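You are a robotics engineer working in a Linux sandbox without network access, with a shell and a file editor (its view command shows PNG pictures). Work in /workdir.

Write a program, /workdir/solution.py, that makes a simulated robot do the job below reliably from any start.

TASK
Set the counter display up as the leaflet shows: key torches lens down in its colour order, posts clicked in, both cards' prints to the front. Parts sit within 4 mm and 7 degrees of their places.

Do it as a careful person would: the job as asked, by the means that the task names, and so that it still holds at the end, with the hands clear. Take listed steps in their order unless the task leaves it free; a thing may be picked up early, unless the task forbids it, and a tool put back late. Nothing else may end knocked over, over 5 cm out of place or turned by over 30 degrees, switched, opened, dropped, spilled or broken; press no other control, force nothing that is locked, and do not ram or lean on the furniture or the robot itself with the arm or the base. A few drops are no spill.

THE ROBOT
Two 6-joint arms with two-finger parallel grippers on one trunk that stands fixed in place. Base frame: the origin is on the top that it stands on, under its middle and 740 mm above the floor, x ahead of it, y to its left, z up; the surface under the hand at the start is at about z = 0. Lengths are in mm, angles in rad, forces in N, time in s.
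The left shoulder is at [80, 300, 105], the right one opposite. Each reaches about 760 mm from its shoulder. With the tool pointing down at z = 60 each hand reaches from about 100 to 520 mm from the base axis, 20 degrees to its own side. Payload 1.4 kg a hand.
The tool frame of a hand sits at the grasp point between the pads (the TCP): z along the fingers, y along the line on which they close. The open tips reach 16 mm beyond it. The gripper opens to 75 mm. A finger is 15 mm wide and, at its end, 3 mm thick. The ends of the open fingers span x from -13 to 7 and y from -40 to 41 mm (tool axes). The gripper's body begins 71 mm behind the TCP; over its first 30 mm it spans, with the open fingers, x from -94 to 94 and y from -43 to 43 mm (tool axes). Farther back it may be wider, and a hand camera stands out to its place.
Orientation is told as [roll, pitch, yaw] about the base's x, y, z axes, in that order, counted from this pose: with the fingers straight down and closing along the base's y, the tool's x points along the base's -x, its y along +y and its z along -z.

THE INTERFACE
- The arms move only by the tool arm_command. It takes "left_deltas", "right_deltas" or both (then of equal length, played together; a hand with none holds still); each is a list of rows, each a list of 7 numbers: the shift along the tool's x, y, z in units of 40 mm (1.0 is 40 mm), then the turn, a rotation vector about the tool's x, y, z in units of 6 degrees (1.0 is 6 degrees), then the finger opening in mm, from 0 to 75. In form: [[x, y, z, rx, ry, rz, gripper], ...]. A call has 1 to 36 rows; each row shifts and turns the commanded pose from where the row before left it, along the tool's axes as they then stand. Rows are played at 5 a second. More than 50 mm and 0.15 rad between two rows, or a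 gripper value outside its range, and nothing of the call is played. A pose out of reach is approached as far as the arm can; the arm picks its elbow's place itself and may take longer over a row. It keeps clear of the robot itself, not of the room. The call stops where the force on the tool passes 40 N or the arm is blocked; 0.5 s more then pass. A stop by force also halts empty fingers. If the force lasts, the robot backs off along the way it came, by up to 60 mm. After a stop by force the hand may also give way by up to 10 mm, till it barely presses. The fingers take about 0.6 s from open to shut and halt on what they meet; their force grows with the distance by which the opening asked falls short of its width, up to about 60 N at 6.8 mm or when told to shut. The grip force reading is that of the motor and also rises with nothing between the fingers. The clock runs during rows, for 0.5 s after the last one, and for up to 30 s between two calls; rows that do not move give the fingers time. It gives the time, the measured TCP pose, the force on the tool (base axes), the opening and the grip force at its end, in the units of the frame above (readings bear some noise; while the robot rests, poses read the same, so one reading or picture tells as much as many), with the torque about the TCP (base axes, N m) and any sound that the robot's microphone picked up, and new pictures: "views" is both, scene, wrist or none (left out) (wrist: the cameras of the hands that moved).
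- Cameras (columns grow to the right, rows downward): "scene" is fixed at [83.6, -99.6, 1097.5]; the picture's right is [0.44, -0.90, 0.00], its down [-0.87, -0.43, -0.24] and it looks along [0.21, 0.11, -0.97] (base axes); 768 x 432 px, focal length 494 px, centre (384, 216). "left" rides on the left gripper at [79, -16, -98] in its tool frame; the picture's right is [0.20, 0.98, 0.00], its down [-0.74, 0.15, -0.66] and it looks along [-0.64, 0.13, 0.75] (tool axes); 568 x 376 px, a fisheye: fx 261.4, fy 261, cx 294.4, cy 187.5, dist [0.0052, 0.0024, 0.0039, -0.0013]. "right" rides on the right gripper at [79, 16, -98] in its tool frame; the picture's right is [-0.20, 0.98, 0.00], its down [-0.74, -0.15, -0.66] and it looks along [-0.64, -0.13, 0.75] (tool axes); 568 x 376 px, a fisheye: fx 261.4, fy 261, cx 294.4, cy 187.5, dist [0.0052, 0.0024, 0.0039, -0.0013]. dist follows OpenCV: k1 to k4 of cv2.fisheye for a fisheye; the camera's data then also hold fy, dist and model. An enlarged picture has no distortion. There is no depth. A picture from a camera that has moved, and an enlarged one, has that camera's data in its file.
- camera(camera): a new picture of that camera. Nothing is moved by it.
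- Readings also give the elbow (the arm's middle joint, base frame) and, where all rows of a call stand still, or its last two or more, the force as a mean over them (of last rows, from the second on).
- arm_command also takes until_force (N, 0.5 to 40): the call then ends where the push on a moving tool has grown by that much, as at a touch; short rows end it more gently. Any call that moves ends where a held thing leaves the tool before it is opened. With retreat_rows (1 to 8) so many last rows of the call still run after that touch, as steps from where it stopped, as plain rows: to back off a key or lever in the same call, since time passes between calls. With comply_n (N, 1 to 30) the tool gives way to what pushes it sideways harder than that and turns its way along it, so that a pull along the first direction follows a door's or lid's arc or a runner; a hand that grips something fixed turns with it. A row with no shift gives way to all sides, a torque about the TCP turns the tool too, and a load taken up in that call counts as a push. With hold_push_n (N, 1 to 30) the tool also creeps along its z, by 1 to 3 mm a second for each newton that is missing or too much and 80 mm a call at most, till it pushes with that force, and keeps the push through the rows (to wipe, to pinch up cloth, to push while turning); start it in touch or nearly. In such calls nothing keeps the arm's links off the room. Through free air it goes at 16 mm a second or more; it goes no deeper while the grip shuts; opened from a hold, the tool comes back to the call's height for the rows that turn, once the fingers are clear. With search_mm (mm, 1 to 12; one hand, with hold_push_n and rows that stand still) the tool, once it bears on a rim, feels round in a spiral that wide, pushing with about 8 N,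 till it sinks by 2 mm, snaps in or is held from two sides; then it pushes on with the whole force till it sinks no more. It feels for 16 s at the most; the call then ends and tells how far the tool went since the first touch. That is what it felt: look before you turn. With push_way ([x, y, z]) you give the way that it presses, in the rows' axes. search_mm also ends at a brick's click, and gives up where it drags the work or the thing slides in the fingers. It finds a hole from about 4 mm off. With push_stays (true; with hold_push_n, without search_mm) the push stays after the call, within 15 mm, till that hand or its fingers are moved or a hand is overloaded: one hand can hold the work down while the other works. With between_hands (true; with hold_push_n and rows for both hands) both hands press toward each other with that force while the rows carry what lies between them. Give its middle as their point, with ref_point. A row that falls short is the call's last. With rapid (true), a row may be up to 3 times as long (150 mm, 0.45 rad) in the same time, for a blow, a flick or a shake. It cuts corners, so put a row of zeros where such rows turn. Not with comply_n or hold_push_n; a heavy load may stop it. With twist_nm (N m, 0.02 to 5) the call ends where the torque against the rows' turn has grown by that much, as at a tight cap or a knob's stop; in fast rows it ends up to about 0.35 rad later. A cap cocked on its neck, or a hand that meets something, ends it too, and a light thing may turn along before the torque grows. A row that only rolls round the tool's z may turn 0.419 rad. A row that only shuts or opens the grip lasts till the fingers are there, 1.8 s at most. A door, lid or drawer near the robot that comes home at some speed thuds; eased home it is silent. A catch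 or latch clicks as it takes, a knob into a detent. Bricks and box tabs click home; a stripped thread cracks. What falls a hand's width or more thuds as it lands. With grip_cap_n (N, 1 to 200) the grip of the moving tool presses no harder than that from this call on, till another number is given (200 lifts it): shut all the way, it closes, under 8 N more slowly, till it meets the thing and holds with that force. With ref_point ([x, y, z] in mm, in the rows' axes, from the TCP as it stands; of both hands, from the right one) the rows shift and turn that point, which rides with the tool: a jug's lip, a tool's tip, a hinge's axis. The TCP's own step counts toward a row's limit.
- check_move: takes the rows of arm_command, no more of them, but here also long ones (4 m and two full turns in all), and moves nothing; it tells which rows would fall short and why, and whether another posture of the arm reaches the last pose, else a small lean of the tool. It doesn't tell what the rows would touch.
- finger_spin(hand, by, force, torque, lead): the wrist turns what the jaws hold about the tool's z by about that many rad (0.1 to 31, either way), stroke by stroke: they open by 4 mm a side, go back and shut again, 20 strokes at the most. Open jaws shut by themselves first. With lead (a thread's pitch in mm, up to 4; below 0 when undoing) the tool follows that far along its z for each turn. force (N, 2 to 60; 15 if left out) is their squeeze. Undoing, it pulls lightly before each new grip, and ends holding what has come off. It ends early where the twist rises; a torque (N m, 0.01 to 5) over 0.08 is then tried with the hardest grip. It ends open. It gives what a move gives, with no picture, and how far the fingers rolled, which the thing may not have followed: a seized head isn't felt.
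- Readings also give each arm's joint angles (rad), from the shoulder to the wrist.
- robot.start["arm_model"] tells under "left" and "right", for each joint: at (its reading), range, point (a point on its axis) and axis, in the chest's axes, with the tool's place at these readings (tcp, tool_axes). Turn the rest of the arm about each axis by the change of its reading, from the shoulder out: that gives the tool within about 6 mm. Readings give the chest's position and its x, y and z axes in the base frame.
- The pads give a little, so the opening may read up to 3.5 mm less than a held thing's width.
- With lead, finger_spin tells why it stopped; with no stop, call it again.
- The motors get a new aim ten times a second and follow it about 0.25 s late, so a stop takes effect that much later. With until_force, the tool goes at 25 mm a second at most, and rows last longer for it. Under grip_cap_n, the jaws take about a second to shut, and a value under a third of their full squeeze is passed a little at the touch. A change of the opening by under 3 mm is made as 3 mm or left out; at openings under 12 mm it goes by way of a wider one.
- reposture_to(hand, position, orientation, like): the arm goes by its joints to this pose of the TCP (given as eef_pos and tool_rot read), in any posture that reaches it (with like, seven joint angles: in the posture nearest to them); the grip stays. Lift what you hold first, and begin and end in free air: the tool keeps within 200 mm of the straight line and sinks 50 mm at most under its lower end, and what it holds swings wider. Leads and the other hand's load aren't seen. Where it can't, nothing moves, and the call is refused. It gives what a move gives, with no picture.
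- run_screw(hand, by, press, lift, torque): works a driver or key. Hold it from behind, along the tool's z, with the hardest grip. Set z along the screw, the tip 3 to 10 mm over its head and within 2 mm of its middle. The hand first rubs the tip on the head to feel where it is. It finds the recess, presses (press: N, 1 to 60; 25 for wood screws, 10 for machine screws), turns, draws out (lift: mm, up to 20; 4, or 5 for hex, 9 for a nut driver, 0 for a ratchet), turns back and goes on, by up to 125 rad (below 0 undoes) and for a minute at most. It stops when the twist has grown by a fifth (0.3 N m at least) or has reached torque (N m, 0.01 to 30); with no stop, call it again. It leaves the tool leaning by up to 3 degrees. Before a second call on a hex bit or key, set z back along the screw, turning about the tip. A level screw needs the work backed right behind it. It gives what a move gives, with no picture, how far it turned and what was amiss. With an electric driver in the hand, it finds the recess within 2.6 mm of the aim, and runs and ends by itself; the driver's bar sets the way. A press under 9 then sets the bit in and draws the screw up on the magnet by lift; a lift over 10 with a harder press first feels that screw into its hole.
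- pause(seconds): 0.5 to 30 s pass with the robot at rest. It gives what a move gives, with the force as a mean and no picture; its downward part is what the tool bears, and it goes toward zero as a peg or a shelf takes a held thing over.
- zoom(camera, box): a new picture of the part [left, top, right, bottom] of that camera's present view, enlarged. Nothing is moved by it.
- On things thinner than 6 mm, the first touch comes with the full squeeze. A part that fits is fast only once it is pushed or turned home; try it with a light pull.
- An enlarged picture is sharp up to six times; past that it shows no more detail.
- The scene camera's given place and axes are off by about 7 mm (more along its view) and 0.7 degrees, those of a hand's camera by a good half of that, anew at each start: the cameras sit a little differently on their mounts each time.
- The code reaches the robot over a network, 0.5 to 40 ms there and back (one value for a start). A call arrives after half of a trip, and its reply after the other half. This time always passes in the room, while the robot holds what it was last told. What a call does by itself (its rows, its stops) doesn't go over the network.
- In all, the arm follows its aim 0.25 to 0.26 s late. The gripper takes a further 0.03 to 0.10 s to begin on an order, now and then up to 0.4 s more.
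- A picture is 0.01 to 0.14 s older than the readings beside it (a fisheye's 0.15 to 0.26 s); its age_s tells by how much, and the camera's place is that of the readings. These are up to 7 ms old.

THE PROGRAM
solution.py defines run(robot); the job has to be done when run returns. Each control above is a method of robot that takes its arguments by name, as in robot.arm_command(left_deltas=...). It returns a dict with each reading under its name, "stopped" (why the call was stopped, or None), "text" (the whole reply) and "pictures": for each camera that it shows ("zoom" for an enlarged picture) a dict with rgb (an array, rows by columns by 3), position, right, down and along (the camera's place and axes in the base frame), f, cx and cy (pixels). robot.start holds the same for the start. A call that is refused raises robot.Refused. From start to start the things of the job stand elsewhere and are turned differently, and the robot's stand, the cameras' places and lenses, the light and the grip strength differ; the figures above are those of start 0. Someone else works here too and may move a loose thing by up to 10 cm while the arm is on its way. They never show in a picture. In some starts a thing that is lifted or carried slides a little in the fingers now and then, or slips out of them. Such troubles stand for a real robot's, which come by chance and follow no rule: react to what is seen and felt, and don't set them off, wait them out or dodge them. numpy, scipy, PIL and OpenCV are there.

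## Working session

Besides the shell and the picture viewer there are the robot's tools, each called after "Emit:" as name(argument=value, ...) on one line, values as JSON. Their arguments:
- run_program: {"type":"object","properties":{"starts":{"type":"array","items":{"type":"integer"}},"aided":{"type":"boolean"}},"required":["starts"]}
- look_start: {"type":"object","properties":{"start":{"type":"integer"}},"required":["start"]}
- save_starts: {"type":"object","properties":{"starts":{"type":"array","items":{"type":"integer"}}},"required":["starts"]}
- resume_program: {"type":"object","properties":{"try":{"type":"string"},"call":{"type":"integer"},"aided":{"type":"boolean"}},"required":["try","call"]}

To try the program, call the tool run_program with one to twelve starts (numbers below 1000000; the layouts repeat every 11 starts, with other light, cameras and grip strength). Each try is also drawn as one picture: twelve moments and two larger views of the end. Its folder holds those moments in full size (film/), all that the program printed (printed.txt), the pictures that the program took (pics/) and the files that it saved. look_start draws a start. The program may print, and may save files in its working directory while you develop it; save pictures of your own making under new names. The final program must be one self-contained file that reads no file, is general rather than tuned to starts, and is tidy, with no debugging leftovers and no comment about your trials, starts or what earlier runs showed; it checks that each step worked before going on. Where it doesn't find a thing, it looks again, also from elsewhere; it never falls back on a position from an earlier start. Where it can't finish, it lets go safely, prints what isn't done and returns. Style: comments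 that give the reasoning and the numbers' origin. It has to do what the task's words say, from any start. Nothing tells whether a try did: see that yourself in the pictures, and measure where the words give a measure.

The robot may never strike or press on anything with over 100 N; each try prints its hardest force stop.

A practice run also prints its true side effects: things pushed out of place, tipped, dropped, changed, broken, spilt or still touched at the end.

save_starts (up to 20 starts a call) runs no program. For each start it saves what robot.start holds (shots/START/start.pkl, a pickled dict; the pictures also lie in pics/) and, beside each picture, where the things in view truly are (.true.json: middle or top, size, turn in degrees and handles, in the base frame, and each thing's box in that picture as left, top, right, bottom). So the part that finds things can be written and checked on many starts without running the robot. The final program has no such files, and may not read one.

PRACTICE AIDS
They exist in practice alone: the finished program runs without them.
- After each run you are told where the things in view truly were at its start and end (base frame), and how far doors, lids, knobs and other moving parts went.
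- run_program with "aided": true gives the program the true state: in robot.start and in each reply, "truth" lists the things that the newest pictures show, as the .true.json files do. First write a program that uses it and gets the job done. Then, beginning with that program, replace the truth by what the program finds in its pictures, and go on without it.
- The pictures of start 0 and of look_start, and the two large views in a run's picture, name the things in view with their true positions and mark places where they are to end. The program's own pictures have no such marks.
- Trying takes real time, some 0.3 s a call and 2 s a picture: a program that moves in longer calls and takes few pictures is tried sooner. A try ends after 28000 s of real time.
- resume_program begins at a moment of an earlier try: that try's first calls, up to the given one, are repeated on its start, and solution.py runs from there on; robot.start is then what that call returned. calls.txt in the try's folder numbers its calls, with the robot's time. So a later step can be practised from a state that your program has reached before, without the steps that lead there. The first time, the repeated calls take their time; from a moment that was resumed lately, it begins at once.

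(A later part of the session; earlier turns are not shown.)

```bash
cd /workdir && cat src/e_fit.py src/f_find.py
```

```text
# ----------------------------------------------------------------------------
# Fitting shapes to the edges in pictures
# ----------------------------------------------------------------------------
NAMES = list(COLOURS)
LOG_COLOURS = np.log(np.array(list(COLOURS.values())) + 12.0)
# The share of a thing's edges that has to be met in a picture. Where it truly is, 0.8 or more are as a rule;
# where it is not, under 0.5, and under 0.3 of a smooth thing's.
GOOD_MATCH = 0.6


class Fixture:
    """A shape that is fast on a frame, or in the room."""

    def __init__(self, shape, local, parent=None):
        self.shape, self.local, self.parent = shape, local, parent

    @property
    def pose(self):
        return self.local if self.parent is None else self.parent.pose @ self.local

    def twists(self):
        return self.parent.twists()


class Eye:
    """A pinhole camera: its frame (z along the view), its focal length and centre in pixels."""

    def __init__(self, camera, f, centre):
        self.camera, self.f, self.centre = camera, f, centre

    def pixels(self, points):
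        c = apply(inv(self.camera.pose), points)
        return c[..., :2] / np.maximum(c[..., 2:], 1.0) * self.f + self.centre

    def rays(self, pixels):
        xy = (np.asarray(pixels, float) - self.centre) / self.f
        return np.concatenate([xy, np.ones_like(xy[..., :1])], -1) @ self.camera.pose[:3, :3].T

    def on_level(self, pixels, z):
        eye, rays = self.camera.pose[:3, 3], self.rays(pixels)
        return eye + rays * (z - eye[2]) / np.minimum(rays[..., 2:], -1e-6)

    def cast(self, pixels, things):
        """What the model shows at these pixels: depth, thing (-1 for the table), normal and colour."""
        C, rays = self.camera.pose, self.rays(pixels)
        depth = np.minimum(-C[2, 3] / np.minimum(rays[:, 2], -1e-6), 1e4) + 3
        owner, colour, normal = np.full(len(rays), -1), np.zeros(len(rays), int), np.tile(Z, (len(rays), 1))
        for i, thing in enumerate(things):
            T, shape = thing.pose, thing.shape
            seen = apply(inv(C) @ T, shape.corners)
            # A camera does not see its own housing.
            if seen[:, 2].max() < 1 or norm(seen, axis=1).min() < 30:
                continue
            uv = seen[:, :2] / np.maximum(seen[:, 2:], 0.01) * self.f + self.centre
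            near = np.flatnonzero(((pixels >= uv.min(0)) & (pixels <= uv.max(0))).all(1))
            if not len(near):
                continue
            low, high = np.minimum.reduceat(uv, shape.first), np.maximum.reduceat(uv, shape.first)
            u, v = pixels[near].T
            within = (u >= low[:, :1]) & (u <= high[:, :1]) & (v >= low[:, 1:]) & (v <= high[:, 1:])
            eye, local = apply(inv(T), C[:3, 3]), rays[near] @ T[:3, :3]
            for p in np.flatnonzero(within.any(1)):
                piece, k = shape.pieces[p], np.flatnonzero(within[p])
                slope = local[k] @ piece.planes[:, :3].T + 1e-12
                t = -(piece.planes[:, :3] @ eye + piece.planes[:, 3]) / slope
                enters = np.where(slope < 0, t, -np.inf)
                first, k = enters.max(1), near[k]
                hit = (first < np.where(slope > 0, t, np.inf).min(1)) & (first > 0) & (first < depth[k])
                k = k[hit]
                depth[k], owner[k], colour[k] = first[hit], i, NAMES.index(piece.colour)
                normal[k] = piece.planes[enters[hit].argmax(1), :3] @ T[:3, :3].T
        return depth, owner, normal, colour


class View(Eye):
    """An enlarged picture, which has no distortion, and all that may show in it."""

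    def __init__(self, picture, camera, scene, tint=0.0):
        # The centre is told from the picture's corner, pixels are counted from their middle.
        super().__init__(camera, picture["f"], np.array([picture["cx"], picture["cy"]]) - 0.5)
        self.rgb, self.scene, self.tint, self.anchored = picture["rgb"], scene, tint, False
        self.size = np.array(self.rgb.shape[1::-1])
        # In logarithms an edge on the dark base counts as much as one on a white step.
        self.log = np.log(cv2.GaussianBlur(self.rgb.astype(np.float32), (0, 0), 0.7) + 12)

    def holds(self, pixels, margin=0):
        return ((pixels >= margin) & (pixels <= self.size - 1 - margin)).all(-1)

    def sample(self, pixels):
        p = pixels.astype(np.float32)
        return cv2.remap(self.log, p[..., 0], p[..., 1], cv2.INTER_LINEAR, borderMode=cv2.BORDER_REPLICATE)


class Marks:
    """Points on the edges of a thing that a view should show, with the contrast expected across each."""

    def __init__(self, view, thing, outline=False, count=300):
        self.view, self.thing = view, thing
        shape, T = thing.shape, thing.pose
        facing = shape.faces[..., :3] @ apply(inv(T), view.camera.pose[:3, 3]) + shape.faces[..., 3] > 0
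        sharp = (shape.faces[:, 0, :3] * shape.faces[:, 1, :3]).sum(1) < np.cos(24 * DEG)
        edges = shape.edges[(facing[:, 0] != facing[:, 1]) | (facing[:, 0] & sharp)]
        ends = view.pixels(apply(T, shape.corners))[edges]
        length = np.minimum(norm(ends[:, 1] - ends[:, 0], axis=1), 2000)
        along = np.cumsum(length)
        at = np.arange(1.0, length.sum(), max(2.0, length.sum() / (20 * count)))
        k = np.searchsorted(along, at)
        edges, t = edges[k], ((along[k] - at) / length[k])[:, None]
        across = unit(ends[k, 1] - ends[k, 0])[:, ::-1] * [1, -1]
        points = shape.corners[edges[:, 0]] * t + shape.corners[edges[:, 1]] * (1 - t)
        depth = apply(inv(view.camera.pose) @ T, points)[:, 2]
        uv = view.pixels(apply(T, points))
        k = np.flatnonzero(view.holds(uv, 4) & (depth > 20))
        k = k[::max(1, len(k) // (3 * count))]
        # An edge shows where the two rays beside it meet different surfaces and nothing lies before it.
        scene = [thing] + [other for other in view.scene if other is not thing]
        beside = np.vstack([uv[k] - 0.4 * across[k], uv[k] + 0.4 * across[k]])
        (d0, d1), (o0, o1), (n0, n1), (c0, c1) = (np.split(a, 2) for a in view.cast(beside, scene))
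        limit = depth[k] * (1 - 3 / view.f) - 0.4
        shows = ((d0 > limit) & ((d1 > limit) & (o0 == 0) | (o1 == 0))) | ((d1 > limit) & (o0 == 0))
        crease = ((n0 * n1).sum(1) < np.cos(24 * DEG)) & (not (outline or shape.smooth))
        # A face that is seen at under 7 degrees shows a gloss, not its colours.
        rays = unit(view.rays(uv[k]))
        g0, g1 = (np.abs((n * rays).sum(1)) < 0.12 for n in (n0, n1))
        keep = np.flatnonzero(shows & ((c0 != c1) | crease) & ~(g0 & g1))
        keep = keep[::max(1, round(len(keep) / count))]
        # Light comes from above: an upright face is about two thirds as bright as a level one.
        contrast, k = (LOG_COLOURS[c1] - LOG_COLOURS[c0] + 0.4 * (n1[:, 2:] - n0[:, 2:]))[keep], k[keep]
        # Shadows upset the brightness, so it is left aside where the hue changes enough.
        brightness = contrast.mean(1, keepdims=True)
        hue = contrast - brightness
        self.contrast = hue + brightness / (1 + (norm(hue, axis=1, keepdims=True) / 0.35) ** 4)
        # A weak contrast, like that of white and the table, may turn round in the hand's shadow.
        self.signed = (norm(hue, axis=1) > 0.3) | (norm(self.contrast, axis=1) > 0.6)
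        # So may any edge of a crease or a gloss, and the outline of a smooth thing, which mirrors what lies behind it.
        self.faint = ((c0 == c1) | g0 | g1)[keep, None] | (shape.smooth and not outline)
        self.points, self.across, self.scale = points[k], across[k], depth[k] / view.f
        self.target, self.weight = uv[k], np.zeros(len(k))
        # Points that alone fix some motion, like the few on a post's end, have more say than those on a long edge.
        size = norm(np.ptp(shape.box, axis=0)) / 2
        J = self.misses()[1] * self.scale[:, None] @ twist_map(T @ shift(*shape.centre)) / np.repeat([1, size], 3)
        leverage = (J @ inv(J.T @ J + np.eye(6)) * J).sum(1)
        self.say = 0.4 + 0.6 * len(k) * leverage / (leverage.sum() + 1e-9)

    def __len__(self):
        return len(self.points)

    def search(self, reach):
        """Finds the picture's edge for each point, within reach (mm) across the model's edge."""
        view = self.view
        uv = view.pixels(apply(self.thing.pose, self.points))
        reach = np.clip(reach / self.scale, 2.0, 90)[:, None]
        steps = np.arange(-np.ceil(reach.max()) - 2, np.ceil(reach.max()) + 2.1, 0.5)
        line = uv[:, None] + steps[:, None] * self.across[:, None]
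        side = self.across[:, None, ::-1] * [1, -1]
        profile = sum(view.sample(line + s * side) for s in (-1.5, 0, 1.5)) / 3
        rise, steps = profile[:, 4:] - profile[:, :-4], steps[2:-2]
        expected = norm(self.contrast, axis=1, keepdims=True)
        strength = np.where(self.signed[:, None], (rise * unit(self.contrast)[:, None]).sum(2), norm(rise, axis=2))
        strength = np.maximum(strength, 0.5 * self.faint * norm(rise, axis=2))
        # Contrast beyond what is expected earns nothing, so a foreign edge nearby does not win by it.
        score = np.minimum(strength, 0.5 * np.maximum(expected, 0.4)) * np.exp(-(steps / reach) ** 2)
        peak = (strength >= np.roll(strength, 1, 1)) & (strength > np.roll(strength, -1, 1))
        score *= peak & (np.abs(steps) <= reach) & view.holds(line[:, 2:-2], 1)
        best, i = np.clip(score.argmax(1), 1, len(steps) - 2), np.arange(len(uv))
        a, b, c = strength[i, best - 1], strength[i, best], strength[i, best + 1]
        offset = steps[best] + np.clip(0.25 * (c - a) / np.maximum(2 * b - a - c, 1e-6), -0.3, 0.3)
        self.target = uv + offset[:, None] * self.across
        grain = np.minimum(3 / np.exp(profile[i, best + 2].mean(1)), 0.04)
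        self.weight = (score[i, best] > 0) * np.clip((b - grain - 0.08 * (expected * ~self.faint)[:, 0]) / (2 * grain), 0, 1)

    def projection(self):
        """The points' pixels, and how those move with a twist of the thing (points x 2 x 6)."""
        C, points = self.view.camera.pose, apply(self.thing.pose, self.points)
        c = apply(inv(C), points)
        xy = c[:, :2] / c[:, 2:]
        g = (C[:3, :2].T - xy[:, :, None] * C[:3, 2]) * self.view.f / c[:, 2:, None]
        return xy * self.view.f + self.view.centre, np.concatenate([g, np.cross(points[:, None], g)], 2)

    def misses(self):
        uv, J = self.projection()
        return ((uv - self.target) * self.across).sum(1), (J * self.across[:, :, None]).sum(1)

    def equations(self, width):
        """The normal equations for the twist; points more than width (mm) off their edge count little."""
        miss, J = self.misses()
        w = self.weight / (1 + (miss / (0.4 + width / self.scale)) ** 2) ** 2
        # A point is good to half a pixel and 0.25 mm, but neighbours err alike: all count as 25 at the most.
        w *= np.minimum(1, 25 * self.say / len(self)) / (0.25 + (0.25 / self.scale) ** 2)
        return J.T @ (J * w[:, None]), J.T @ (w * miss)

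    def agreement(self):
        """For each point: does it lie on an edge of the picture?"""
        return (self.weight > 0.3) & (np.abs(self.misses()[0]) < 0.8 + (0.7 if self.thing.shape.smooth else 0.4) / self.scale)


class Fit:
    """The belief's errors that bring some things onto a view's edges. The belief takes them only on accept."""

    def __init__(self, view, things, covariance):
        self.view, self.things, self.P = view, things, covariance
        self.belief = view.camera.belief
        self.start = self.x = self.belief.x.copy()
        self.marks, self.match, self.surprise = [], 0.0, 0.0

    def mark(self, outline, count):
        self.marks = [m for m in (Marks(self.view, thing, outline, count) for thing in self.things) if len(m) > 5]
        # A part in its seat, beside others of its colour, may show little but its creases.
        if outline and sum(map(len, self.marks)) < 30:
            return self.mark(False, count)
        if self.marks:
            self.A = np.vstack([m.thing.twists() - self.view.camera.twists() for m in self.marks])
        return bool(self.marks)

    def gathered(self, name):
        return np.concatenate([getattr(m, name) for m in self.marks])

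    def update(self, P):
        """The Kalman step from the start, under the covariance P: new errors, new covariance's loss, gain."""
        PA = P @ self.A.T
        S = self.A @ PA
        K = inv(np.eye(len(S)) + self.H @ S)
        return self.start + PA @ (K @ self.pull), (PA, K), self.pull @ S @ K @ self.pull

    def refine(self, x, reaches, count=300):
        """Wide searches use only edges between colours, which cannot be mistaken for a rib beside them."""
        self.belief.x, self.match = x.copy(), 0.0
        for reach in reaches:
            if not self.mark(reach > 1.6, count):
                break
            for widths in ((0.6, 0.3), (0.3, 0.2)):
                for m in self.marks:
                    m.search(reach)
                for width in widths:
                    H, g = zip(*[m.equations(width * reach) for m in self.marks])
                    self.H = block_diag(*H)
                    self.pull = self.H @ self.A @ (self.belief.x - self.start) - np.concatenate(g)
                    self.belief.x, (_, K), _ = self.update(self.P)
        else:
            hits = np.concatenate([m.agreement() for m in self.marks])
            across, say = self.gathered("across"), self.gathered("say")
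            # A long part that has slid along itself still meets its long edges, so the worst direction counts.
            missed = np.linalg.eigvals(inv(across.T @ across + 5 * np.eye(2)) @ across[~hits].T @ across[~hits]).real.max()
            self.match = min(say @ hits / (len(hits) + 6), 1.1 - missed)
            self.surprise = (K @ self.pull) @ self.A @ (self.belief.x - self.start)
        self.x, self.belief.x = self.belief.x, self.start.copy()
        return self.worth

    @property
    def worth(self):
        return self.match - 0.004 * self.surprise

    def seek(self, tries=4):
        """Tries a grid over what the covariance allows, and refines the best few of its points."""
        if not self.mark(True, 120):
            return self
        uv, J = zip(*[m.projection() for m in self.marks])
        uv, scale = np.vstack(uv), self.gathered("scale")
        root = np.linalg.cholesky(self.P + np.diag(1e-6 * np.diag(self.P) + 1e-14))
        J = np.concatenate([j @ a for j, a in zip(J, np.split(self.A @ root, len(J)))])
        # Only a few mixtures of the errors move the picture much; the grid runs along those.
        _, size, modes = np.linalg.svd((J * scale[:, None, None]).reshape(-1, len(root)), full_matrices=False)
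        size, modes = np.maximum(size[:6] / np.sqrt(len(uv)), 1e-6), modes[:6]
        pitch = max(1.5, 1.5 * np.median(scale))
        while np.prod(2 * np.floor(2.6 * size / pitch) + 1) > 20000:
            pitch *= 1.1
        grid = np.array(list(itertools.product(*[np.arange(-(2.6 * s // pitch), 2.6 * s // pitch + 1) * pitch / s for s in size])))
        grid, J = grid[norm(grid, axis=1) < 3], J @ modes.T
        less = max(1.0, 0.4 * pitch / np.median(scale))
        small = cv2.resize(self.view.log, None, fx=1 / less, fy=1 / less, interpolation=cv2.INTER_AREA)
        slope = np.concatenate(np.gradient(cv2.GaussianBlur(small, (0, 0), 1.5), axis=(1, 0)), 2) * 1.5 * np.sqrt(2 * np.pi)
        slope = np.pad(slope, ((1, 1), (1, 1), (0, 0)))
        contrast, across, say, signed = map(self.gathered, ("contrast", "across", "say", "signed"))
        want = contrast / np.maximum(0.6 * (contrast ** 2).sum(1, keepdims=True), 0.05)
        want = (across[:, :, None] * want[:, None]).reshape(-1, 6).astype(np.float32)
        score = -0.004 * (grid ** 2).sum(1)
        for part in np.array_split(np.arange(len(grid)), 1 + len(grid) // 1000):
            at = ((uv + np.tensordot(grid[part], J, (1, 2)) + 0.5) / less + 1).astype(int)
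            seen = slope[at[..., 1].clip(0, len(slope) - 1), at[..., 0].clip(0, slope.shape[1] - 1)]
            met = np.einsum("gpc,pc->gp", seen, want)
            score[part] += np.where(signed, met, np.abs(met)).clip(-0.3, 1) @ say / len(say)
        reaches = [r for r in (2 * pitch, pitch) if r > 2.5] + [2.5, 1.5, 0.8]
        best = (self.refine(self.start, reaches, 150), self.x)
        for _ in range(tries):
            if best[0] > 0.88 or not np.isfinite(score.max()):
                break
            step = grid[score.argmax()]
            score[norm((grid - step) * size, axis=1) < 2.1 * pitch] = -np.inf
            worth = self.refine(self.start + root @ (step @ modes), reaches, 150)
            if worth > best[0]:
                best = (worth, self.x)
        self.refine(best[1], (1.2, 0.7))
        return self

    def accept(self):
        """Keeps the result. Things are taken to have stayed put unless the picture speaks against it."""
        belief = self.belief
        stayed = self.update(self.P)[2] - self.update(belief.P)[2] < 16
        P = belief.P if stayed else self.P
        belief.x, (PA, K), _ = self.update(P)
        P = P - PA @ K @ self.H @ PA.T
        belief.P = (P + P.T) / 2
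        return stayed
# ----------------------------------------------------------------------------
# Finding things by their colours
# ----------------------------------------------------------------------------
def likeness():
    """How well a colour that is seen (column) bears out the one expected (row); the last is "hidden"."""
    table = np.pad(2 * np.eye(len(NAMES), dtype=np.float32) - 1, (0, 1))
    for a, b, worth in (("white", "grey", 0.9), ("navy", "black", 0.5), ("navy", "blue", 0.3), ("grey", "black", -0.3)):
        table[NAMES.index(a), NAMES.index(b)] = table[NAMES.index(b), NAMES.index(a)] = worth
    # Purple in the shade reads as navy, and a gloss on any colour as white or as the table's.
    table[NAMES.index("purple"), NAMES.index("navy")] = 0.3
    table[[NAMES.index(name) for name in TORCH_COLOURS], NAMES.index("white")] = 0
    # "print" stands for a busy drawing, which may show any colour but the table's.
    table[NAMES.index("print"), 1:-1] = 0.6
    table[NAMES.index("print"), [NAMES.index("navy"), NAMES.index("black")]] = 0
    return table


LIKENESS, HIDDEN = likeness(), len(NAMES)
# Where the job's things may lie: between the table's edge and the back wall, and within the arms' reach.
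TABLE_TOP = np.array([(-50, -750), (670, 800)])


def on_table_top(points):
    return ((points[..., :2] > TABLE_TOP[0]) & (points[..., :2] < TABLE_TOP[1])).all(-1)


def pixel_grid(low, high, step):
    return np.stack(np.meshgrid(*[np.arange(a, b + 0.01, step) for a, b in zip(low, high)]), -1)


def tint_of(view):
    """The camera's colour cast, from the bare table: the bluer half of what is not dark where it should lie."""
    pixels = pixel_grid((2, 2), view.size - 3, 6).reshape(-1, 2)
    x, y, _ = view.on_level(pixels, 0).T
    bare = (view.cast(pixels, view.scene)[1] < 0) & (x > 0) & (x < 520) & (y > -450) & (y < 800)
    if bare.sum() < 400:
        return None
    seen = view.sample(pixels[None, bare])[0]
    seen = seen[seen.mean(1) > np.percentile(seen.mean(1), 85) - 0.6]
    seen = seen[np.argsort(seen @ (-2, 1, 1))][len(seen) // 2:]
    return np.median(seen, 0) - LOG_COLOURS[0]


def colours_at(view, pixels):
    """The nearest of the known colours; light and shade change the brightness, so that counts little."""
    off = (view.sample(pixels) - view.tint)[..., None, :] - LOG_COLOURS[:NAMES.index("print")]
    brightness = off.mean(-1, keepdims=True)
    return (((off - brightness) ** 2).sum(-1) + 0.1 * brightness[..., 0] ** 2).argmin(-1)


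def new_colours(view, pixels, without):
    """The colours on a grid of pixels, but for those that show the robot or other known things."""
    others = [body for body in view.scene if body not in without]
    owner = view.cast(pixels.reshape(-1, 2), others)[1].reshape(pixels.shape[:2])
    hidden = ndimage.binary_dilation(owner >= 0) | ~view.holds(pixels)
    return np.where(hidden, HIDDEN, colours_at(view, pixels))


def blobs(view, kind, colours, pixels):
    """Spots on the table where a patch of the kind's colours has about its size."""
    sizes = np.sort(np.ptp(kind.sketch.box, axis=0))
    height = apply(kind.rests[0], kind.sketch.centre)[2]
    spots = []
    # White may run into the wall or the leaflet, so a print is also sought by itself.
    for signs in {tuple(kind.signs), tuple(name for name in kind.signs if name not in ("white", "grey"))} - {()}:
        mask = np.isin(colours, [NAMES.index(name) for name in signs])
        labels, count = ndimage.label(ndimage.binary_closing(ndimage.uniform_filter(mask * 1.0, 3) > 0.4, iterations=2))
        for k in range(1, count + 1):
            members = pixels[labels == k]
            spot = view.on_level(members.mean(0), height)
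            depth = apply(inv(view.camera.pose), spot)[2]
            area = len(members) * ((pixels[0, 1, 0] - pixels[0, 0, 0]) * depth / view.f) ** 2
            if 0.12 < area / (sizes[1] * sizes[2]) < 3.5 and on_table_top(spot):
                spots.append((area, spot))
    return [spot for _, spot in sorted(spots, key=lambda s: -s[0])]


def resting_poses(view, group, spot):
    """Lays the group's rough shape over the colours round a spot, in every rest and turn: (score, pose, oddness), best first."""
    kind, to_first = group[0].kind, inv(group[0].pose)
    parts = [(thing.kind.sketch, to_first @ thing.pose) for thing in group]
    radius = norm(np.vstack([apply(T, shape.box) for shape, T in parts]) - kind.sketch.centre, axis=1).max()
    middle, signs = view.pixels(spot), [NAMES.index(name) for name in kind.signs]
    step = radius * view.f / apply(inv(view.camera.pose), spot)[2] / 18
    seen = new_colours(view, pixel_grid(middle - 31 * step, middle + 31 * step, step), group)
    window = pixel_grid(middle - 21 * step, middle + 21 * step, step)
    found = {}

    def lay(k, yaw):
        centre = apply(kind.rests[k], kind.sketch.centre)
        at = view.on_level(middle, centre[2])
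        pose = on_table(*at[:2], yaw * DEG) @ shift(*-centre[:2]) @ kind.rests[k]
        shown = view.cast(window.reshape(-1, 2), [Fixture(shape, pose @ T) for shape, T in parts])[3].reshape(window.shape[:2])
        if np.isin(shown, signs).sum() >= 10:
            # The thing's colours earn where they show, and its own colour costs just outside its outline.
            layers = [(LIKENESS[c][seen], shown == c) for c in np.unique(shown) if c]
            layers.append((-0.7 * np.isin(seen, signs), ndimage.binary_dilation(shown > 0, iterations=2) & (shown == 0)))
            score = sum(cv2.matchTemplate(np.float32(worth), np.float32(where), cv2.TM_CCORR) for worth, where in layers)
            places = view.on_level(pixel_grid(middle - 10 * step, middle + 10 * step, step).reshape(-1, 2), centre[2])
            score = np.where(on_table_top(places), score.ravel() / ((shown > 0).sum() + 5), -1)
            found[k, yaw] = (score.max() - kind.oddness[k], moved(pose, places[score.argmax()] - at), kind.oddness[k])

    for k in range(len(kind.rests)):
        for yaw in np.arange(*(kind.yaws if k or len(kind.twins) == 1 else (0, 180)), 20):
            lay(k, yaw)
    # A long shape fits badly a few degrees off, so the best turns are tried more finely.
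    for finer, count in ((10, 4), (5, 3)):
        for (k, yaw), by in itertools.product(sorted(found, key=lambda key: -found[key][0])[:count], (finer, -finer)):
            if (k, yaw + by) not in found:
                lay(k, yaw + by)
    return sorted([*found.values(), (-1.0, shift(*spot), 0.0)], key=lambda f: -f[0])


def colour_match(fit):
    """How well the colours agree where a fit has its things, from -1 to 1; less if most of them is hidden."""
    view, group = fit.view, fit.things
    fit.belief.x = fit.x.copy()
    sketches = [Fixture(thing.kind.sketch, thing.pose) for thing in group]
    uv = view.pixels(np.vstack([apply(sketch.pose, sketch.shape.box) for sketch in sketches]))
    step = np.ptp(uv, axis=0).max() / 50
    pixels = pixel_grid(uv.min(0) - 4 * step, uv.max(0) + 4 * step, step)
    shown = view.cast(pixels.reshape(-1, 2), sketches)[3].reshape(pixels.shape[:2])
    others = [body for body in view.scene if body not in group]
    foremost = view.cast(pixels.reshape(-1, 2), sketches + others)[1].reshape(shown.shape)
    seen = np.where(ndimage.binary_dilation(foremost >= len(group)) | ~view.holds(pixels), HIDDEN, colours_at(view, pixels))
    fit.belief.x = fit.start.copy()
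    spilt = np.isin(seen, [NAMES.index(name) for name in group[0].kind.signs]) & ndimage.binary_dilation(shown > 0, iterations=3)
    spilt &= ~ndimage.binary_dilation(shown > 0)
    inside = (shown > 0) & (seen != HIDDEN)
    return (LIKENESS[shown, seen][inside].sum() - 0.7 * spilt.sum()) / max(inside.sum(), 0.7 * (shown > 0).sum(), 1)


def trials_at(view, group, spot):
    """Fits a group in its likeliest few poses round a spot: (rank, whether it passes, errors, pose, group)."""
    thing, belief, trials = group[0], group[0].belief, []
    poses = resting_poses(view, group, spot)
    for score, pose, oddness in poses:
        alike = [apart(pose @ twin, trial[3])[1] < 28 * DEG for trial in trials for twin in thing.kind.twins]
        if score < max(0.1, poses[0][0] - 0.2) or any(alike) or len(trials) == 4:
            continue
        # The edges are sought close to where the colours are, but that tells nothing yet of the camera's place.
        thing.put(pose, spread(100, 0.02, 0.02, 30), NUDGED)
        near = np.zeros_like(belief.P)
        near[thing.part, thing.part] = thing.covariance(spread(2.5 + np.ptp(thing.kind.sketch.box) / 70, 5, 1.5, 5))
        fit = Fit(view, group, belief.P.copy())
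        worth = fit.refine(Fit(view, group, near).seek(3).x, (2.5, 1.5, 0.8)) - oddness / 2
        colours = colour_match(fit)
        # In a clear view the right thing meets 0.65 of its edges or more; drawings and other things up to 0.55.
        trials.append((worth + 0.3 * colours + 0.5 * score, worth > 0.62 and colours > 0.3, fit.x, pose, group))
    thing.found = False
    return trials


def recognise(view, groups, spot):
    """Settles in a close view whether one of the groups lies near the spot. If so, the belief takes it."""
    trials = [trial for group in groups for trial in trials_at(view, group, spot)]
    _, passes, x, pose, group = max(trials, key=lambda trial: trial[0], default=(0, False, None, None, None))
    if passes:
        thing = group[0]
        thing.put(pose, spread(100, 0.02, 0.02, 30), NUDGED)
        fit = Fit(view, group, thing.belief.P)
        fit.refine(x, (0.8,))
        if thing.kind is LEAFLET:
            # Its drawing is not known exactly enough to calibrate a camera by it.
            thing.put(pose @ from_vector(fit.x[thing.part]), 2 * NUDGED, spread(8, 6, 1, 3))
        else:
            fit.accept()


def colour_order(view, leaflet):
    """The torches' colours in the leaflet's panel, back row first and from the left; None if it can't be read."""
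    belief, P = leaflet.belief, leaflet.belief.P.copy()
    leaflet.doubt(P, 1)
    fit = Fit(view, [leaflet], P).seek()
    if fit.match < 0.5:
        return None
    ring = np.array([level(a) for a in range(0, 360, 20)])[:, (0, 2, 1)] @ LEAFLET_LEAN[:3, :3].T
    points = LEAFLET_DISCS[:, None] + np.vstack([2.5 * ring, 4.5 * ring])
    belief.x = fit.x
    seen = colours_at(view, view.pixels(apply(leaflet.pose, points)))
    belief.x = fit.start
    shares = np.array([(seen == NAMES.index(name)).mean(1) for name in TORCH_COLOURS])
    order = [TORCH_COLOURS[k] for k in shares.argmax(0)]
    return order if shares.max(0).min() > 0.25 and sorted(order) == sorted(2 * TORCH_COLOURS) else None
```

```bash
cd /workdir && cat src/h_cell.py src/k_job.py
```

```text
# ----------------------------------------------------------------------------
# The work place: what stands where, and looking at it
# ----------------------------------------------------------------------------
# Each picture of a hand's camera seems to be taken from a slightly different place, since no shape is exact.
# With that in the belief, a picture tells mainly how the things in it lie to each other.
PICTURE_ERROR = spread(0.5, 0.7, 0.1, 0.1)


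class Cell:
    def __init__(self, robot):
        self.robot, self.belief, self.random = robot, Belief(), np.random.default_rng(0)
        self.hands = {side: Hand(self, side, robot.start) for side in ("left", "right")}
        self.left, self.right = self.hands.values()
        self.lenses = robot.start["pictures"]
        self.scene_camera = Frame(self.belief, camera_in(self.lenses["scene"]), spread(7, 12, 0.7, 0.7))
        for side, hand in self.hands.items():
            hand.camera = Frame(self.belief, inv(hand.aim) @ camera_in(self.lenses[side]), spread(4, 4, 0.5, 0.5), hand)
        for hand in self.hands.values():
            hand.lens = Frame(self.belief, np.eye(4), PICTURE_ERROR, hand.camera)
        self.things, self.lost, self.origins, self.tints, self.snapped, self.stirred = [], {}, {}, {}, False, False
        # The room's side wall can be as near as 180 mm to the right arm, but the hand starts clear of it.
        self.side_wall, self.far_left = min(-440, self.right.pose[1, 3] - 120), None

    def add(self, kind):
        self.things.append(Thing(self.belief, kind))
        return self.things[-1]

    def call(self, control, **arguments):
        try:
            reply = getattr(self.robot, control)(**arguments)
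        except self.robot.Refused as refusal:
            raise Trouble(f"{control} was refused: {refusal}") from refusal
        for hand in self.hands.values():
            if control != "zoom":
                hand.take(reply)
        self.stirred = control == "arm_command"
        self.snapped |= any("heard" in line and ("snap" in line or "click" in line) for line in reply.get("text", "").splitlines())
        return reply

    def other(self, hand):
        return self.left if hand is self.right else self.right

    def group(self, thing):
        """The thing, and all that stands on it."""
        return [thing] + [other for other in self.things if other is not thing and other.found and other.rides_on(thing)]

    def lose(self, thing):
        """Till the thing is found again, the hands keep over all places within 100 mm of where it was."""
        points = np.vstack([apply(member.pose, member.shape.box) for member in self.group(thing)])
        reach, top = norm(points[:, :2] - thing.centre[:2], axis=1).max() + 100, np.ptp(points[:, 2])
        self.lost[thing] = (shift(*thing.centre[:2], top / 2), np.array([reach, reach, top / 2, reach]))
        for member in self.group(thing):
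            member.doubt(self.belief.P, 1)
        thing.put(thing.pose, NUDGED, NUDGED)
        thing.found = False

    def fixed_blocks(self):
        """The pole between the arms with its foot and head, the arms' feet, and the walls (the back one 680 mm off or more)."""
        blocks = [block((-60, 38), (-40, 40), (0, 1000), 40), block((-66, 66), (-66, 66), (0, 50), 66),
                  block((-300, 60), (-110, 110), (430, 1000)), block((680, 900), (-1500, 1500), (0, 1500)),
                  block((-500, 900), (self.side_wall - 200, self.side_wall), (0, 1500))]
        for hand in self.hands.values():
            blocks += placed(hand.local, [block((-38, 38), (-102, 102), (0, 8)), block((-40, 40), (-40, 40), (0, 70), 40)])
        if self.far_left is None:
            # Till they are found, the rack's posts and the leaflet may stand anywhere in these two zones.
            return blocks + [block((300, 700), (-900, 1200), (0, 165)), block((500, 700), (-900, 1200), (0, 290))]
        # Beyond the job's things lies other work: low parts, and a leaflet of its own behind them.
        return blocks + [block((100, 700), (self.far_left, 1500), (0, 60)), block((460, 700), (self.far_left, 1500), (0, 290))]

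    def thing_blocks(self, without=()):
        return [b for thing in self.things if thing.known and not any(thing.rides_on(w) for w in without)
                for b in thing.blocks()] + [zone for thing, zone in self.lost.items() if not thing.found]

    def obstacles(self, hand, transit=False, more=()):
        """All that a hand may meet. On its way it keeps over the height of a lying part, which may have moved."""
        return Obstacles(self.fixed_blocks() + self.thing_blocks([hand]) + self.other(hand).blocks() + list(more), 35 if transit else 0)

    def bodies(self):
        return [thing for thing in self.things if thing.known] + self.left.bodies() + self.right.bodies() + [Fixture(POLE_SHAPE, np.eye(4))]

    def view(self, hand, points):
        """An enlarged picture of these points from a hand's camera, or with None from the scene camera."""
        camera, name = (hand.camera, hand.side) if hand else (self.scene_camera, "scene")
        lens, c = self.lenses[name], apply(inv(camera.pose), points)
        size = np.array(lens["rgb"].shape[1::-1])
        off_axis = np.arctan2(norm(c[:, :2], axis=1), c[:, 2])
        # The fisheye's radius is its angle to within 1 %. Beyond 50 degrees a flat picture is stretched too much.
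        radius = np.minimum(off_axis, 50 * DEG) if hand else np.tan(np.minimum(off_axis, 60 * DEG))
        uv = unit(c[:, :2]) * radius[:, None] * lens["f"] + [lens["cx"], lens["cy"]]
        low, high = uv.min(0).clip(0, size), uv.max(0).clip(0, size)
        half = np.maximum((high - low) / 2 + 6, 32)
        middle = (low + high) / 2
        corners = np.r_[(middle - half).clip(0, size - 40), (middle + half).clip(40, size)]
        # A picture is up to 0.26 s old, and the arm ends its move as much later than its last row.
        if self.stirred:
            time.sleep(0.4)
        picture = self.call("zoom", camera=name, box=[int(v) for v in corners])["pictures"]["zoom"]
        if hand:
            # The picture tells where the camera was read, and so where the arm had crept to by then.
            hand.read(camera_in(picture) @ inv(camera.home))
            self.belief.fade(hand.lens.part, 0.0, np.diag(PICTURE_ERROR ** 2))
        return View(picture, hand.lens if hand else camera, self.bodies(), self.tints.get(name, 0.0))

    def close_view(self, hand, things, margin=12):
        points = np.vstack([apply(thing.pose, thing.shape.box) for thing in things])
        return self.view(hand, (points[:, None] + margin * np.vstack([np.eye(3), -np.eye(3)])).reshape(-1, 3))

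    def wide_view(self, hand, points=None):
        """A view of much of the table, from which the camera's colour cast is learnt."""
        view = self.view(hand, apply(hand.camera.pose, box((-1, 1), (-1, 1), [0.8])) if points is None else points)
        tint = tint_of(view)
        if tint is not None:
            view.tint = self.tints[hand.side if hand else "scene"] = tint
        return view

    def calibrate(self, hand):
        """Finds how the camera truly sits on the hand, from the hand's own fingers."""
        reading = pose_in(self.call("pause", seconds=0.5), hand.side)
        picture = self.call("zoom", camera=hand.side, box=[150, 100, 430, 376])["pictures"]["zoom"]
        hand.camera.home = inv(reading) @ camera_in(picture)
        view = View(picture, hand.camera, hand.bodies())
        fit = Fit(view, view.scene[:2], self.belief.P).seek()
        if fit.match > GOOD_MATCH:
            fit.accept()
        return fit.match > GOOD_MATCH

    def follow(self, view, things):
        """Corrects the belief about a thing, and others that stand on it, by a view. Tells whether they are there."""
        first, fits = things[0], []
        # The arm that holds it, or else the one that looks, may be off too, unless this view has just shown it true.
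        arms = [hand for hand in self.hands.values() if first.rides_on(hand) != view.camera.rides_on(hand)
                and (first.rides_on(hand) or not view.anchored)]
        # It is sought ever farther off; a farther place has to fit clearly better.
        for slack, enough in ((0, 0.86), (1, 0.8), (3, 0)):
            P = self.belief.P.copy()
            for frame in arms + things:
                frame.doubt(P, slack)
            fit = Fit(view, things, P).seek(4 if slack else 2)
            fits.append((fit.worth - 0.05 * len(fits), fit))
            if fit.worth > enough - 0.1 * first.shape.smooth:
                break
        fit = max(fits, key=lambda fit: fit[0])[1]
        # A smooth thing has only its outline, for which other edges may pass, so its colour has to show too.
        if fit.match < GOOD_MATCH or fit.surprise > 40 or (first.shape.smooth and colour_match(fit) < 0.25):
            return False
        fit.accept()
        view.anchored = True
        return True

    def viewpoints(self, hand, points, weights, distances, favour, avoid):
        """Free postures that show many of the points, the best first, each with its worth."""
        n, random = 8000, self.random
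        along = unit(random.normal(size=(n, 3)) - 0.8 * Z)
        eyes = points[random.choice(len(points), n, p=weights / weights.sum())] - along * random.uniform(*distances, (n, 1))
        cameras = from_axes(unit(np.cross(along, random.normal(size=(n, 3)))), along, eyes)
        # The fingers fill the picture's lower part, so the camera aims 10 degrees beyond the points.
        cameras = cameras @ turn(x=-10 * DEG)
        q = hand.posture(cameras @ inv(hand.camera.local))
        keep = leeway(q) > 0.08
        q, cameras, along = q[keep], cameras[keep], along[keep]
        seen = apply(inv(cameras), points)
        inside = (np.abs(seen[..., :2]).max(2) < 0.6 * seen[..., 2]) & (norm(seen, axis=2) < 1.5 * distances[1])
        liking = (1 - 0.08 * norm(q - hand.q, axis=1)) * (1 if favour is None else favour(along))
        best, obstacles = [], self.obstacles(hand, True, avoid)
        for some in np.array_split(np.argsort(-(inside @ weights) * liking), 8):
            if len(some) and len(best) < 25:
                best += list(some[hand.clearance(q[some], obstacles, hand.opening, load=hand.load()) > 25])
        scene = [thing for thing in self.things if thing.known and not thing.rides_on(hand)] + self.other(hand).bodies()
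        scene.append(Fixture(POLE_SHAPE, np.eye(4)))
        result = []
        for k in best[:25]:
            tool = cameras[k] @ inv(hand.camera.local)
            eye = Eye(Fixture(None, cameras[k]), 300, 0)
            own = [Fixture(body.shape, tool @ body.local) for body in hand.bodies()[:3]]
            shows = inside[k] & (eye.cast(eye.pixels(points), scene + own)[0] > seen[k, :, 2] - 30)
            result.append((shows @ weights * liking[k], q[k]))
        return sorted(result, key=lambda r: -r[0])

    def move_to_see(self, hands, points, weights, distances, favour=None, avoid=()):
        """Takes one of the hands to where its camera shows the points, and returns it; favour rates the ways of looking."""
        options = [(*option, hand) for hand in hands for option in self.viewpoints(hand, points, weights, distances, favour, avoid)[:3]]
        for worth, q, hand in sorted(options, key=lambda option: -option[0]):
            if worth > 0:
                try:
                    hand.travel(q)
                    return hand
                except NoWay:
                    continue
        raise NoWay("no free place to look from")

    def in_sight(self, hand, thing):
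        """The share of the thing that a hand's camera, or the scene camera, should have before it, unhidden."""
        eye, points = Eye(hand.camera if hand else self.scene_camera, 300, 0), apply(thing.pose, thing.kind.points)
        seen = apply(inv(eye.camera.pose), points)
        depth = eye.cast(eye.pixels(points), [body for body in self.bodies() if body not in self.group(thing)])[0]
        return np.mean((np.abs(seen[:, :2]).max(1) < 0.8 * seen[:, 2]) & (depth > seen[:, 2] - 15))

    def discover(self, hand, view, things, least):
        """Seeks in a wide view those of the things that are not known, and looks closer at the likeliest spots."""
        pixels = pixel_grid((0, 0), view.size - 1, 2)
        colours = new_colours(view, pixels, ())
        missing = {thing.kind: thing for thing in things if not thing.known}
        spots = [(*resting_poses(view, self.group(thing), spot)[0][:2], kind)
                 for kind, thing in missing.items() for spot in blobs(view, kind, colours, pixels)[:8]]
        # The leaflet comes first, since its drawings resemble the parts; else the best match gets a spot.
        for score, pose, kind in sorted(spots, key=lambda spot: -spot[0] - (spot[2] is LEAFLET)):
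            thing = next((thing for thing in things if thing.kind is kind and not thing.known), None)
            spot = apply(pose, kind.sketch.centre)
            known = [other for other in self.things if other.known]
            if thing is None or score < least or view.cast(view.pixels([spot]), known)[1][0] >= 0:
                continue
            there = [Fixture(member.kind.sketch, pose @ inv(thing.pose) @ member.pose) for member in self.group(thing)]
            # From above, one step nearly passes for the other, so both are tried.
            rivals = [other for other in things if not other.known and (other is thing or {kind, other.kind} == {LOW_STEP, TALL_STEP})]
            recognise(self.close_view(hand, there, 25), [self.group(other) for other in rivals], spot)

    def take_bearings(self, hand, most):
        """Calibrates an arm on the largest few known things that its camera has in sight."""
        loose = [thing for thing in self.things if thing.known and thing.parent is None and thing.kind is not LEAFLET
                 and self.in_sight(hand, thing) > 0.5]
        for thing in sorted(loose, key=lambda thing: -norm(thing.shape.box[-1]) / norm(thing.centre - hand.camera.pose[:3, 3]))[:most]:
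            group = self.group(thing)
            self.follow(self.close_view(hand, group, 30), group)

    def uncover(self, points, weights):
        """Turns the free arms so that they hide as little as they can of the points from the scene camera."""
        eye = self.scene_camera.pose[:3, 3]
        for hand in [hand for hand in self.hands.values() if hand.held is None]:
            q = np.array([hand.q] + [(swing, lean, *hand.rest[2:]) for swing in np.arange(-1.2, 1.3, 0.3) for lean in (-0.65, -0.3, 0)])
            frames = hand.frames_at(q)
            centres = np.concatenate([hand.link_centres(frames), apply(frames[6], hand.OUTLIERS)], 1)
            hidden = (norm(np.cross(centres[:, :, None] - eye, unit(points - eye)), axis=3) < 80).any(1) @ weights
            hidden[1:] += 0.05 * weights.sum() + np.where(hand.clearance(q[1:], self.obstacles(hand, True), hand.opening) > 25, 0, np.inf)
            if hidden.argmin():
                hand.travel(q[hidden.argmin()])

    def search(self, things):
        """Finds things by the scene camera and the free hands' cameras in turn, each time looking where none has yet."""
        points = box(np.arange(20, 640, 40), np.arange(TABLE_TOP[0, 1] + 70, self.far_left or 720, 40), [10])
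        weights = np.full(len(points), 0.01 if self.far_left else 1.0)
        for thing in things:
            if thing in self.lost:
                weights += np.exp(-(norm(points - self.lost[thing][0][:3, 3], axis=1) / 110) ** 2)
        for attempt in range(21):
            missing = [thing for thing in things if not thing.known]
            if not missing:
                return
            try:
                if attempt % 3 == 0 or attempt == 1:
                    self.uncover(points, weights)
                    hand, zones = None, [box((0, 620), (y - 300, y + 300), (0, 100)) for y in (-400, 50, 500)]
                else:
                    hand, zones = self.move_to_see([hand for hand in self.hands.values() if hand.held is None], points, weights, (260, 480)), [None]
                    self.take_bearings(hand, 2)
            except NoWay:
                weights = np.sqrt(weights)
                continue
            bare, faced = np.zeros((2, len(points)), bool)
            for zone in zones:
                view = self.wide_view(hand, zone)
                self.discover(hand, view, missing, 0.25 if attempt < 4 else 0.12)
                pixels = view.pixels(points)
                owner, inside = view.cast(pixels, view.scene)[1], view.holds(pixels, 30)
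                known = np.isin(owner, [k for k, body in enumerate(view.scene) if body in self.things and body.kind is not LEAFLET])
                bare |= inside & (known | ((owner < 0) & (colours_at(view, pixels[None])[0] == NAMES.index("table"))))
                faced |= inside & (hand is not None)
            # A thing is made out only where all of it shows, so the rim of a patch that is not bare is seen again.
            bare = np.array([bare[norm(points - point, axis=1) < 60].all() for point in points])
            weights *= np.where(bare, 0.15, np.where(faced, 0.5, 1))
            if self.far_left is None:
                # The job's things stand clear of the side wall, the rack by 310 mm or more.
                self.side_wall = min([self.side_wall] + [thing.centre[1] - (310 if thing.kind is RACK else 180) for thing in things if thing.known])
        if not all(thing.known for thing in things):
            raise Trouble("not found: " + ", ".join(thing.name for thing in things if not thing.known))
# ----------------------------------------------------------------------------
# The job
# ----------------------------------------------------------------------------
class Job(Worker):
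    def __init__(self, robot):
        super().__init__(robot)
        self.leaflet, self.rack, self.base = self.add(LEAFLET), self.add(RACK), self.add(BASE)
        self.tall_step, self.low_step = self.add(TALL_STEP), self.add(LOW_STEP)
        self.torches = [self.add(kind) for kind in 2 * list(TORCHES.values())]
        self.caps = [self.add(CAP), self.add(CAP)]
        self.posts, self.header, self.price = [self.add(POST), self.add(POST)], self.add(HEADER), self.add(PRICE)
        for thing, x, y, depth in ((self.posts[0], -100, 0, 20), (self.posts[1], 100, 0, 20), (self.header, 0, 52, 14), (self.price, 0, 0, 10)):
            # The posts stand upright on their feet; a card may lean by 5 degrees in its slot.
            foot, leaning = shift(x, y, RACK_TOP), np.array([1, 1, 1, 1 if x else 2, 1, 1])
            thing.put(foot, spread(0.3, 0.05, 0.4, 0.2) * leaning, spread(0.5, 0.3, 1.3, 0.5) * leaning, self.rack, foot)
            thing.seat = Seat(self.rack, thing.home, depth)
        self.order, self.places = None, []

    def survey(self):
        for hand in self.hands.values():
            hand.rise()
            self.calibrate(hand)
            hand.park()
        loose = [thing for thing in self.things if thing.parent is None]
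        self.search(loose)
        # Other work begins some way to the left of the job's things.
        self.far_left = max(self.leaflet.centre[1] + 420, max(thing.centre[1] for thing in loose) + 130)
        # An arm's errors come apart only in views from several postures.
        for hand in 2 * [self.left, self.right]:
            points = np.array([thing.centre for thing in loose])
            with contextlib.suppress(NoWay):
                self.move_to_see([hand], points, self.random.uniform(0.2, 1, len(loose)), (220, 380))
                self.take_bearings(hand, 3)

    def read_leaflet(self):
        points = apply(self.leaflet.pose, LEAFLET_DISCS)
        readings, hand, inward = [], None, (self.leaflet.pose @ LEAFLET_LEAN)[:3, 1]
        for _ in range(6):
            order = colour_order(self.close_view(hand, [Fixture(LEAFLET.sketch, self.leaflet.pose)]), self.leaflet)
            if order and order in readings:
                self.order = order
                self.places = self.seats()
                return
            readings.append(order)
            with contextlib.suppress(NoWay):
                hand = self.move_to_see(self.hands.values(), points, np.ones(8), (200, 450), lambda along: along @ inward)
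                self.wide_view(hand)
        raise Trouble("the leaflet's colours could not be read twice alike")

    def place_base(self):
        """An arm reaches all seats well with the base 320 mm off and turned 65 degrees from facing it: the fingers
        have to lean along the header card to get high enough, and the wrist leans outward much better than aside."""
        foot = min((hand.local[:3, 3] for hand in self.hands.values()), key=lambda foot: norm(foot - self.rack.centre))
        inward, random, n = -np.sign(foot[1]), self.random, 1500
        reach, bearing = random.normal(325, 50, n), inward * random.uniform(-20, 75, n) * DEG
        places = on_table(foot[0] + reach * np.cos(bearing), foot[1] + reach * np.sin(bearing),
                          bearing + (random.choice((-1, 1), n) * random.normal(65, 16, n) - 90) * DEG)
        small = [self.low_step, self.tall_step] + self.torches + self.caps
        for attempt in range(12):
            try:
                self.put_all_down()
                self.search([self.base] + small)
                poses = np.array([self.base.pose, *places])
                out = poses[:, :3, 3] - foot
                facing = np.arccos((unit(out) * poses[:, :3, 1]).sum(1).clip(-1, 1)) / DEG
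                costs = ((norm(out, axis=1) - 320) / 40) ** 2 + ((facing - 65) / 12) ** 2
                costs += ((inward * np.arctan2(out[:, 1], out[:, 0]) / DEG - 20) / 25) ** 2
                # The hand leans toward the same end of the header card at the rack as at the base.
                costs += 8 * np.maximum(0, -(unit(out) * poses[:, :3, 0]).sum(1) * (unit(self.rack.pose[:3, 3] - foot) @ self.rack.pose[:3, 0]))
                # The hand needs room round the display. A part nearer than 40 mm is cleared away, at a price.
                costs += shortfall(room(BASE, poses, self.thing_blocks([self.base] + small)), 25, 130)
                costs += shortfall(room(BASE, poses, self.fixed_blocks()), 15, 50)
                gaps = np.array([room(BASE, poses, thing.blocks()) for thing in small])
                costs += np.minimum(shortfall(gaps, 40, 75), 4).sum(0)
                cost, *move = self.best_move(self.base, places, costs[1:])
                stay = not cost < costs[0] - 1.5 - 0.5 * attempt
                goal = self.base.pose if stay else move[2]
                in_the_way = [thing for thing in small if room(BASE, goal[None], thing.blocks())[0] < 40]
                if in_the_way:
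                    self.clear_away(random.choice(in_the_way), placed(goal, BASE.blocks))
                elif stay:
                    return
                else:
                    self.move(self.base, *move)
            except Trouble as trouble:
                self.recover(trouble)

    def seats(self):
        """The seats in the leaflet's order, each with the parts that fit it."""
        # The low step goes first: beside the tall one there would be no room for a finger.
        seats = [(Seat(self.base, shift(0, y, BASE_TOP), 4.8), [step]) for step, y in ((self.low_step, -29.1), (self.tall_step, 20.9))]
        for (step, x), colour in zip(itertools.product((self.tall_step, self.low_step), CUPS), self.order):
            seats.append((Seat(step, shift(x, 0, step.shape.box[-1, 2] - CUP_DEPTH), CUP_DEPTH),
                          [torch for torch in self.torches if torch.kind is TORCHES[colour]]))
        sockets = [Seat(self.base, shift(x, 59.05, BASE_TOP), 20, catch=2) for x in (-100, 100)]
        seats += [(socket, [post]) for socket, post in zip(sockets, self.posts)]
        seats.append((Seat(self.base, shift(0, 59.05, BASE_TOP + GROOVE_FOOT), POST_LENGTH - GROOVE_FOOT, self.posts), [self.header]))
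        seats += [(Seat(post, shift(z=POST_LENGTH - CAP_DEPTH), CAP_DEPTH), self.caps) for post in self.posts]
        return seats + [(Seat(self.base, shift(0, -63.2, BASE_TOP), 9.7), [self.price])]

    def fill(self, seat, parts):
        free = [part for part in parts if part.seat is seat] or [part for part in parts if part.seat is None or part.parent is self.rack]
        part = min(free, key=lambda part: norm(part.centre - seat.pose[:3, 3]) - 1000 * isinstance(part.parent, Hand))
        if part in (self.header, self.price) and part.parent is self.rack:
            self.draw_rack_near()
        self.bring(part, seat)

    def draw_rack_near(self):
        """A card is taken with the fingers in its plane, which shortens the reach; if need be the rack is drawn nearer."""
        seats = {parts[0]: seat for seat, parts in self.places if parts[0] in (self.header, self.price)}
        for _ in range(4):
            try:
                self.put_all_down()
                self.search([self.rack])
                x, y, yaw = self.random.normal((-50, 0, 0), (50, 50, 0.35), (800, 3)).T
                places = shift(*self.rack.pose[:2, 3]) @ on_table(x, y, yaw) @ turn(z=yaw_of(self.rack.pose))
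                costs = np.zeros(len(places) + 1)
                for other in [other for other in seats if other.parent is self.rack]:
                    plan = Plan(self, other, without=[self.rack])
                    plan.aim_for(seats[other])
                    poses = np.array([self.rack.pose, *places]) @ other.local
                    costs += np.min([(plan.taking(hand, poses) + plan.finish[hand]).min(1) for hand in self.hands.values()], 0)
                if costs[0] < min(costs.min() + 5, 14):
                    break
                gaps = room(RACK, places, self.fixed_blocks() + self.thing_blocks([self.rack]))
                costs = costs[1:] + shortfall(gaps, 12, 50) + np.hypot(x, y) / 50 + np.abs(yaw) * 3
                self.move(self.rack, *self.best_move(self.rack, places, costs)[1:])
            except Trouble as trouble:
                self.recover(trouble)

    def return_rack(self):
        if self.rack not in self.origins:
            return
        home = self.origins[self.rack]
        for _ in range(4):
            try:
                self.put_all_down()
                self.search([self.rack])
                distance, angle = apart(self.rack.pose, home)
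                if distance < 25 and angle < 12 * DEG:
                    return
                x, y, yaw = self.random.normal(0, (8, 8, 0.05), (100, 3)).T
                self.move(self.rack, *self.best_move(self.rack, home @ on_table(x, y, yaw), np.hypot(x, y) / 5)[1:])
            except Trouble as trouble:
                self.recover(trouble)
        raise Trouble("the rack is not back in its place")

    def undone(self, places, distance=4, angle=7):
        return [parts[0].name for seat, parts in places if not any(seat.holds(part, distance, angle) for part in parts)]

    def complete(self, places):
        """Fills the seats in their order, then looks them all over, since a finger may have brushed an earlier part."""
        for _ in range(4):
            for seat, parts in places:
                self.fill(seat, parts)
            try:
                self.look_over([part for seat, parts in places for part in parts if part.seat is seat])
                if not self.undone(places, 3, 5):
                    return
            except Trouble as trouble:
                self.recover(trouble)

    def work(self):
        self.survey()
        self.read_leaflet()
        self.place_base()
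        # The torches are looked over while the posts and the header card don't yet bar the way to them.
        self.complete(self.places[:10])
        try:
            for seat, parts in self.places[10:]:
                self.fill(seat, parts)
        finally:
            self.return_rack()
        self.complete(self.places)

    def withdraw(self):
        """Leaves both hands empty and clear of the work."""
        for step in (self.put_all_down, self.left.park, self.right.park):
            for _ in range(3):
                try:
                    step()
                    break
                except Trouble as trouble:
                    self.recover(trouble)


def run(robot):
    job = Job(robot)
    try:
        job.work()
    except Trouble as trouble:
        print(f"Stopped: {trouble}.")
    job.withdraw()
    undone = job.undone(job.places) if job.places else ["all parts"]
    print("Not in place: " + ", ".join(undone) if undone else "The display is set up.")
```

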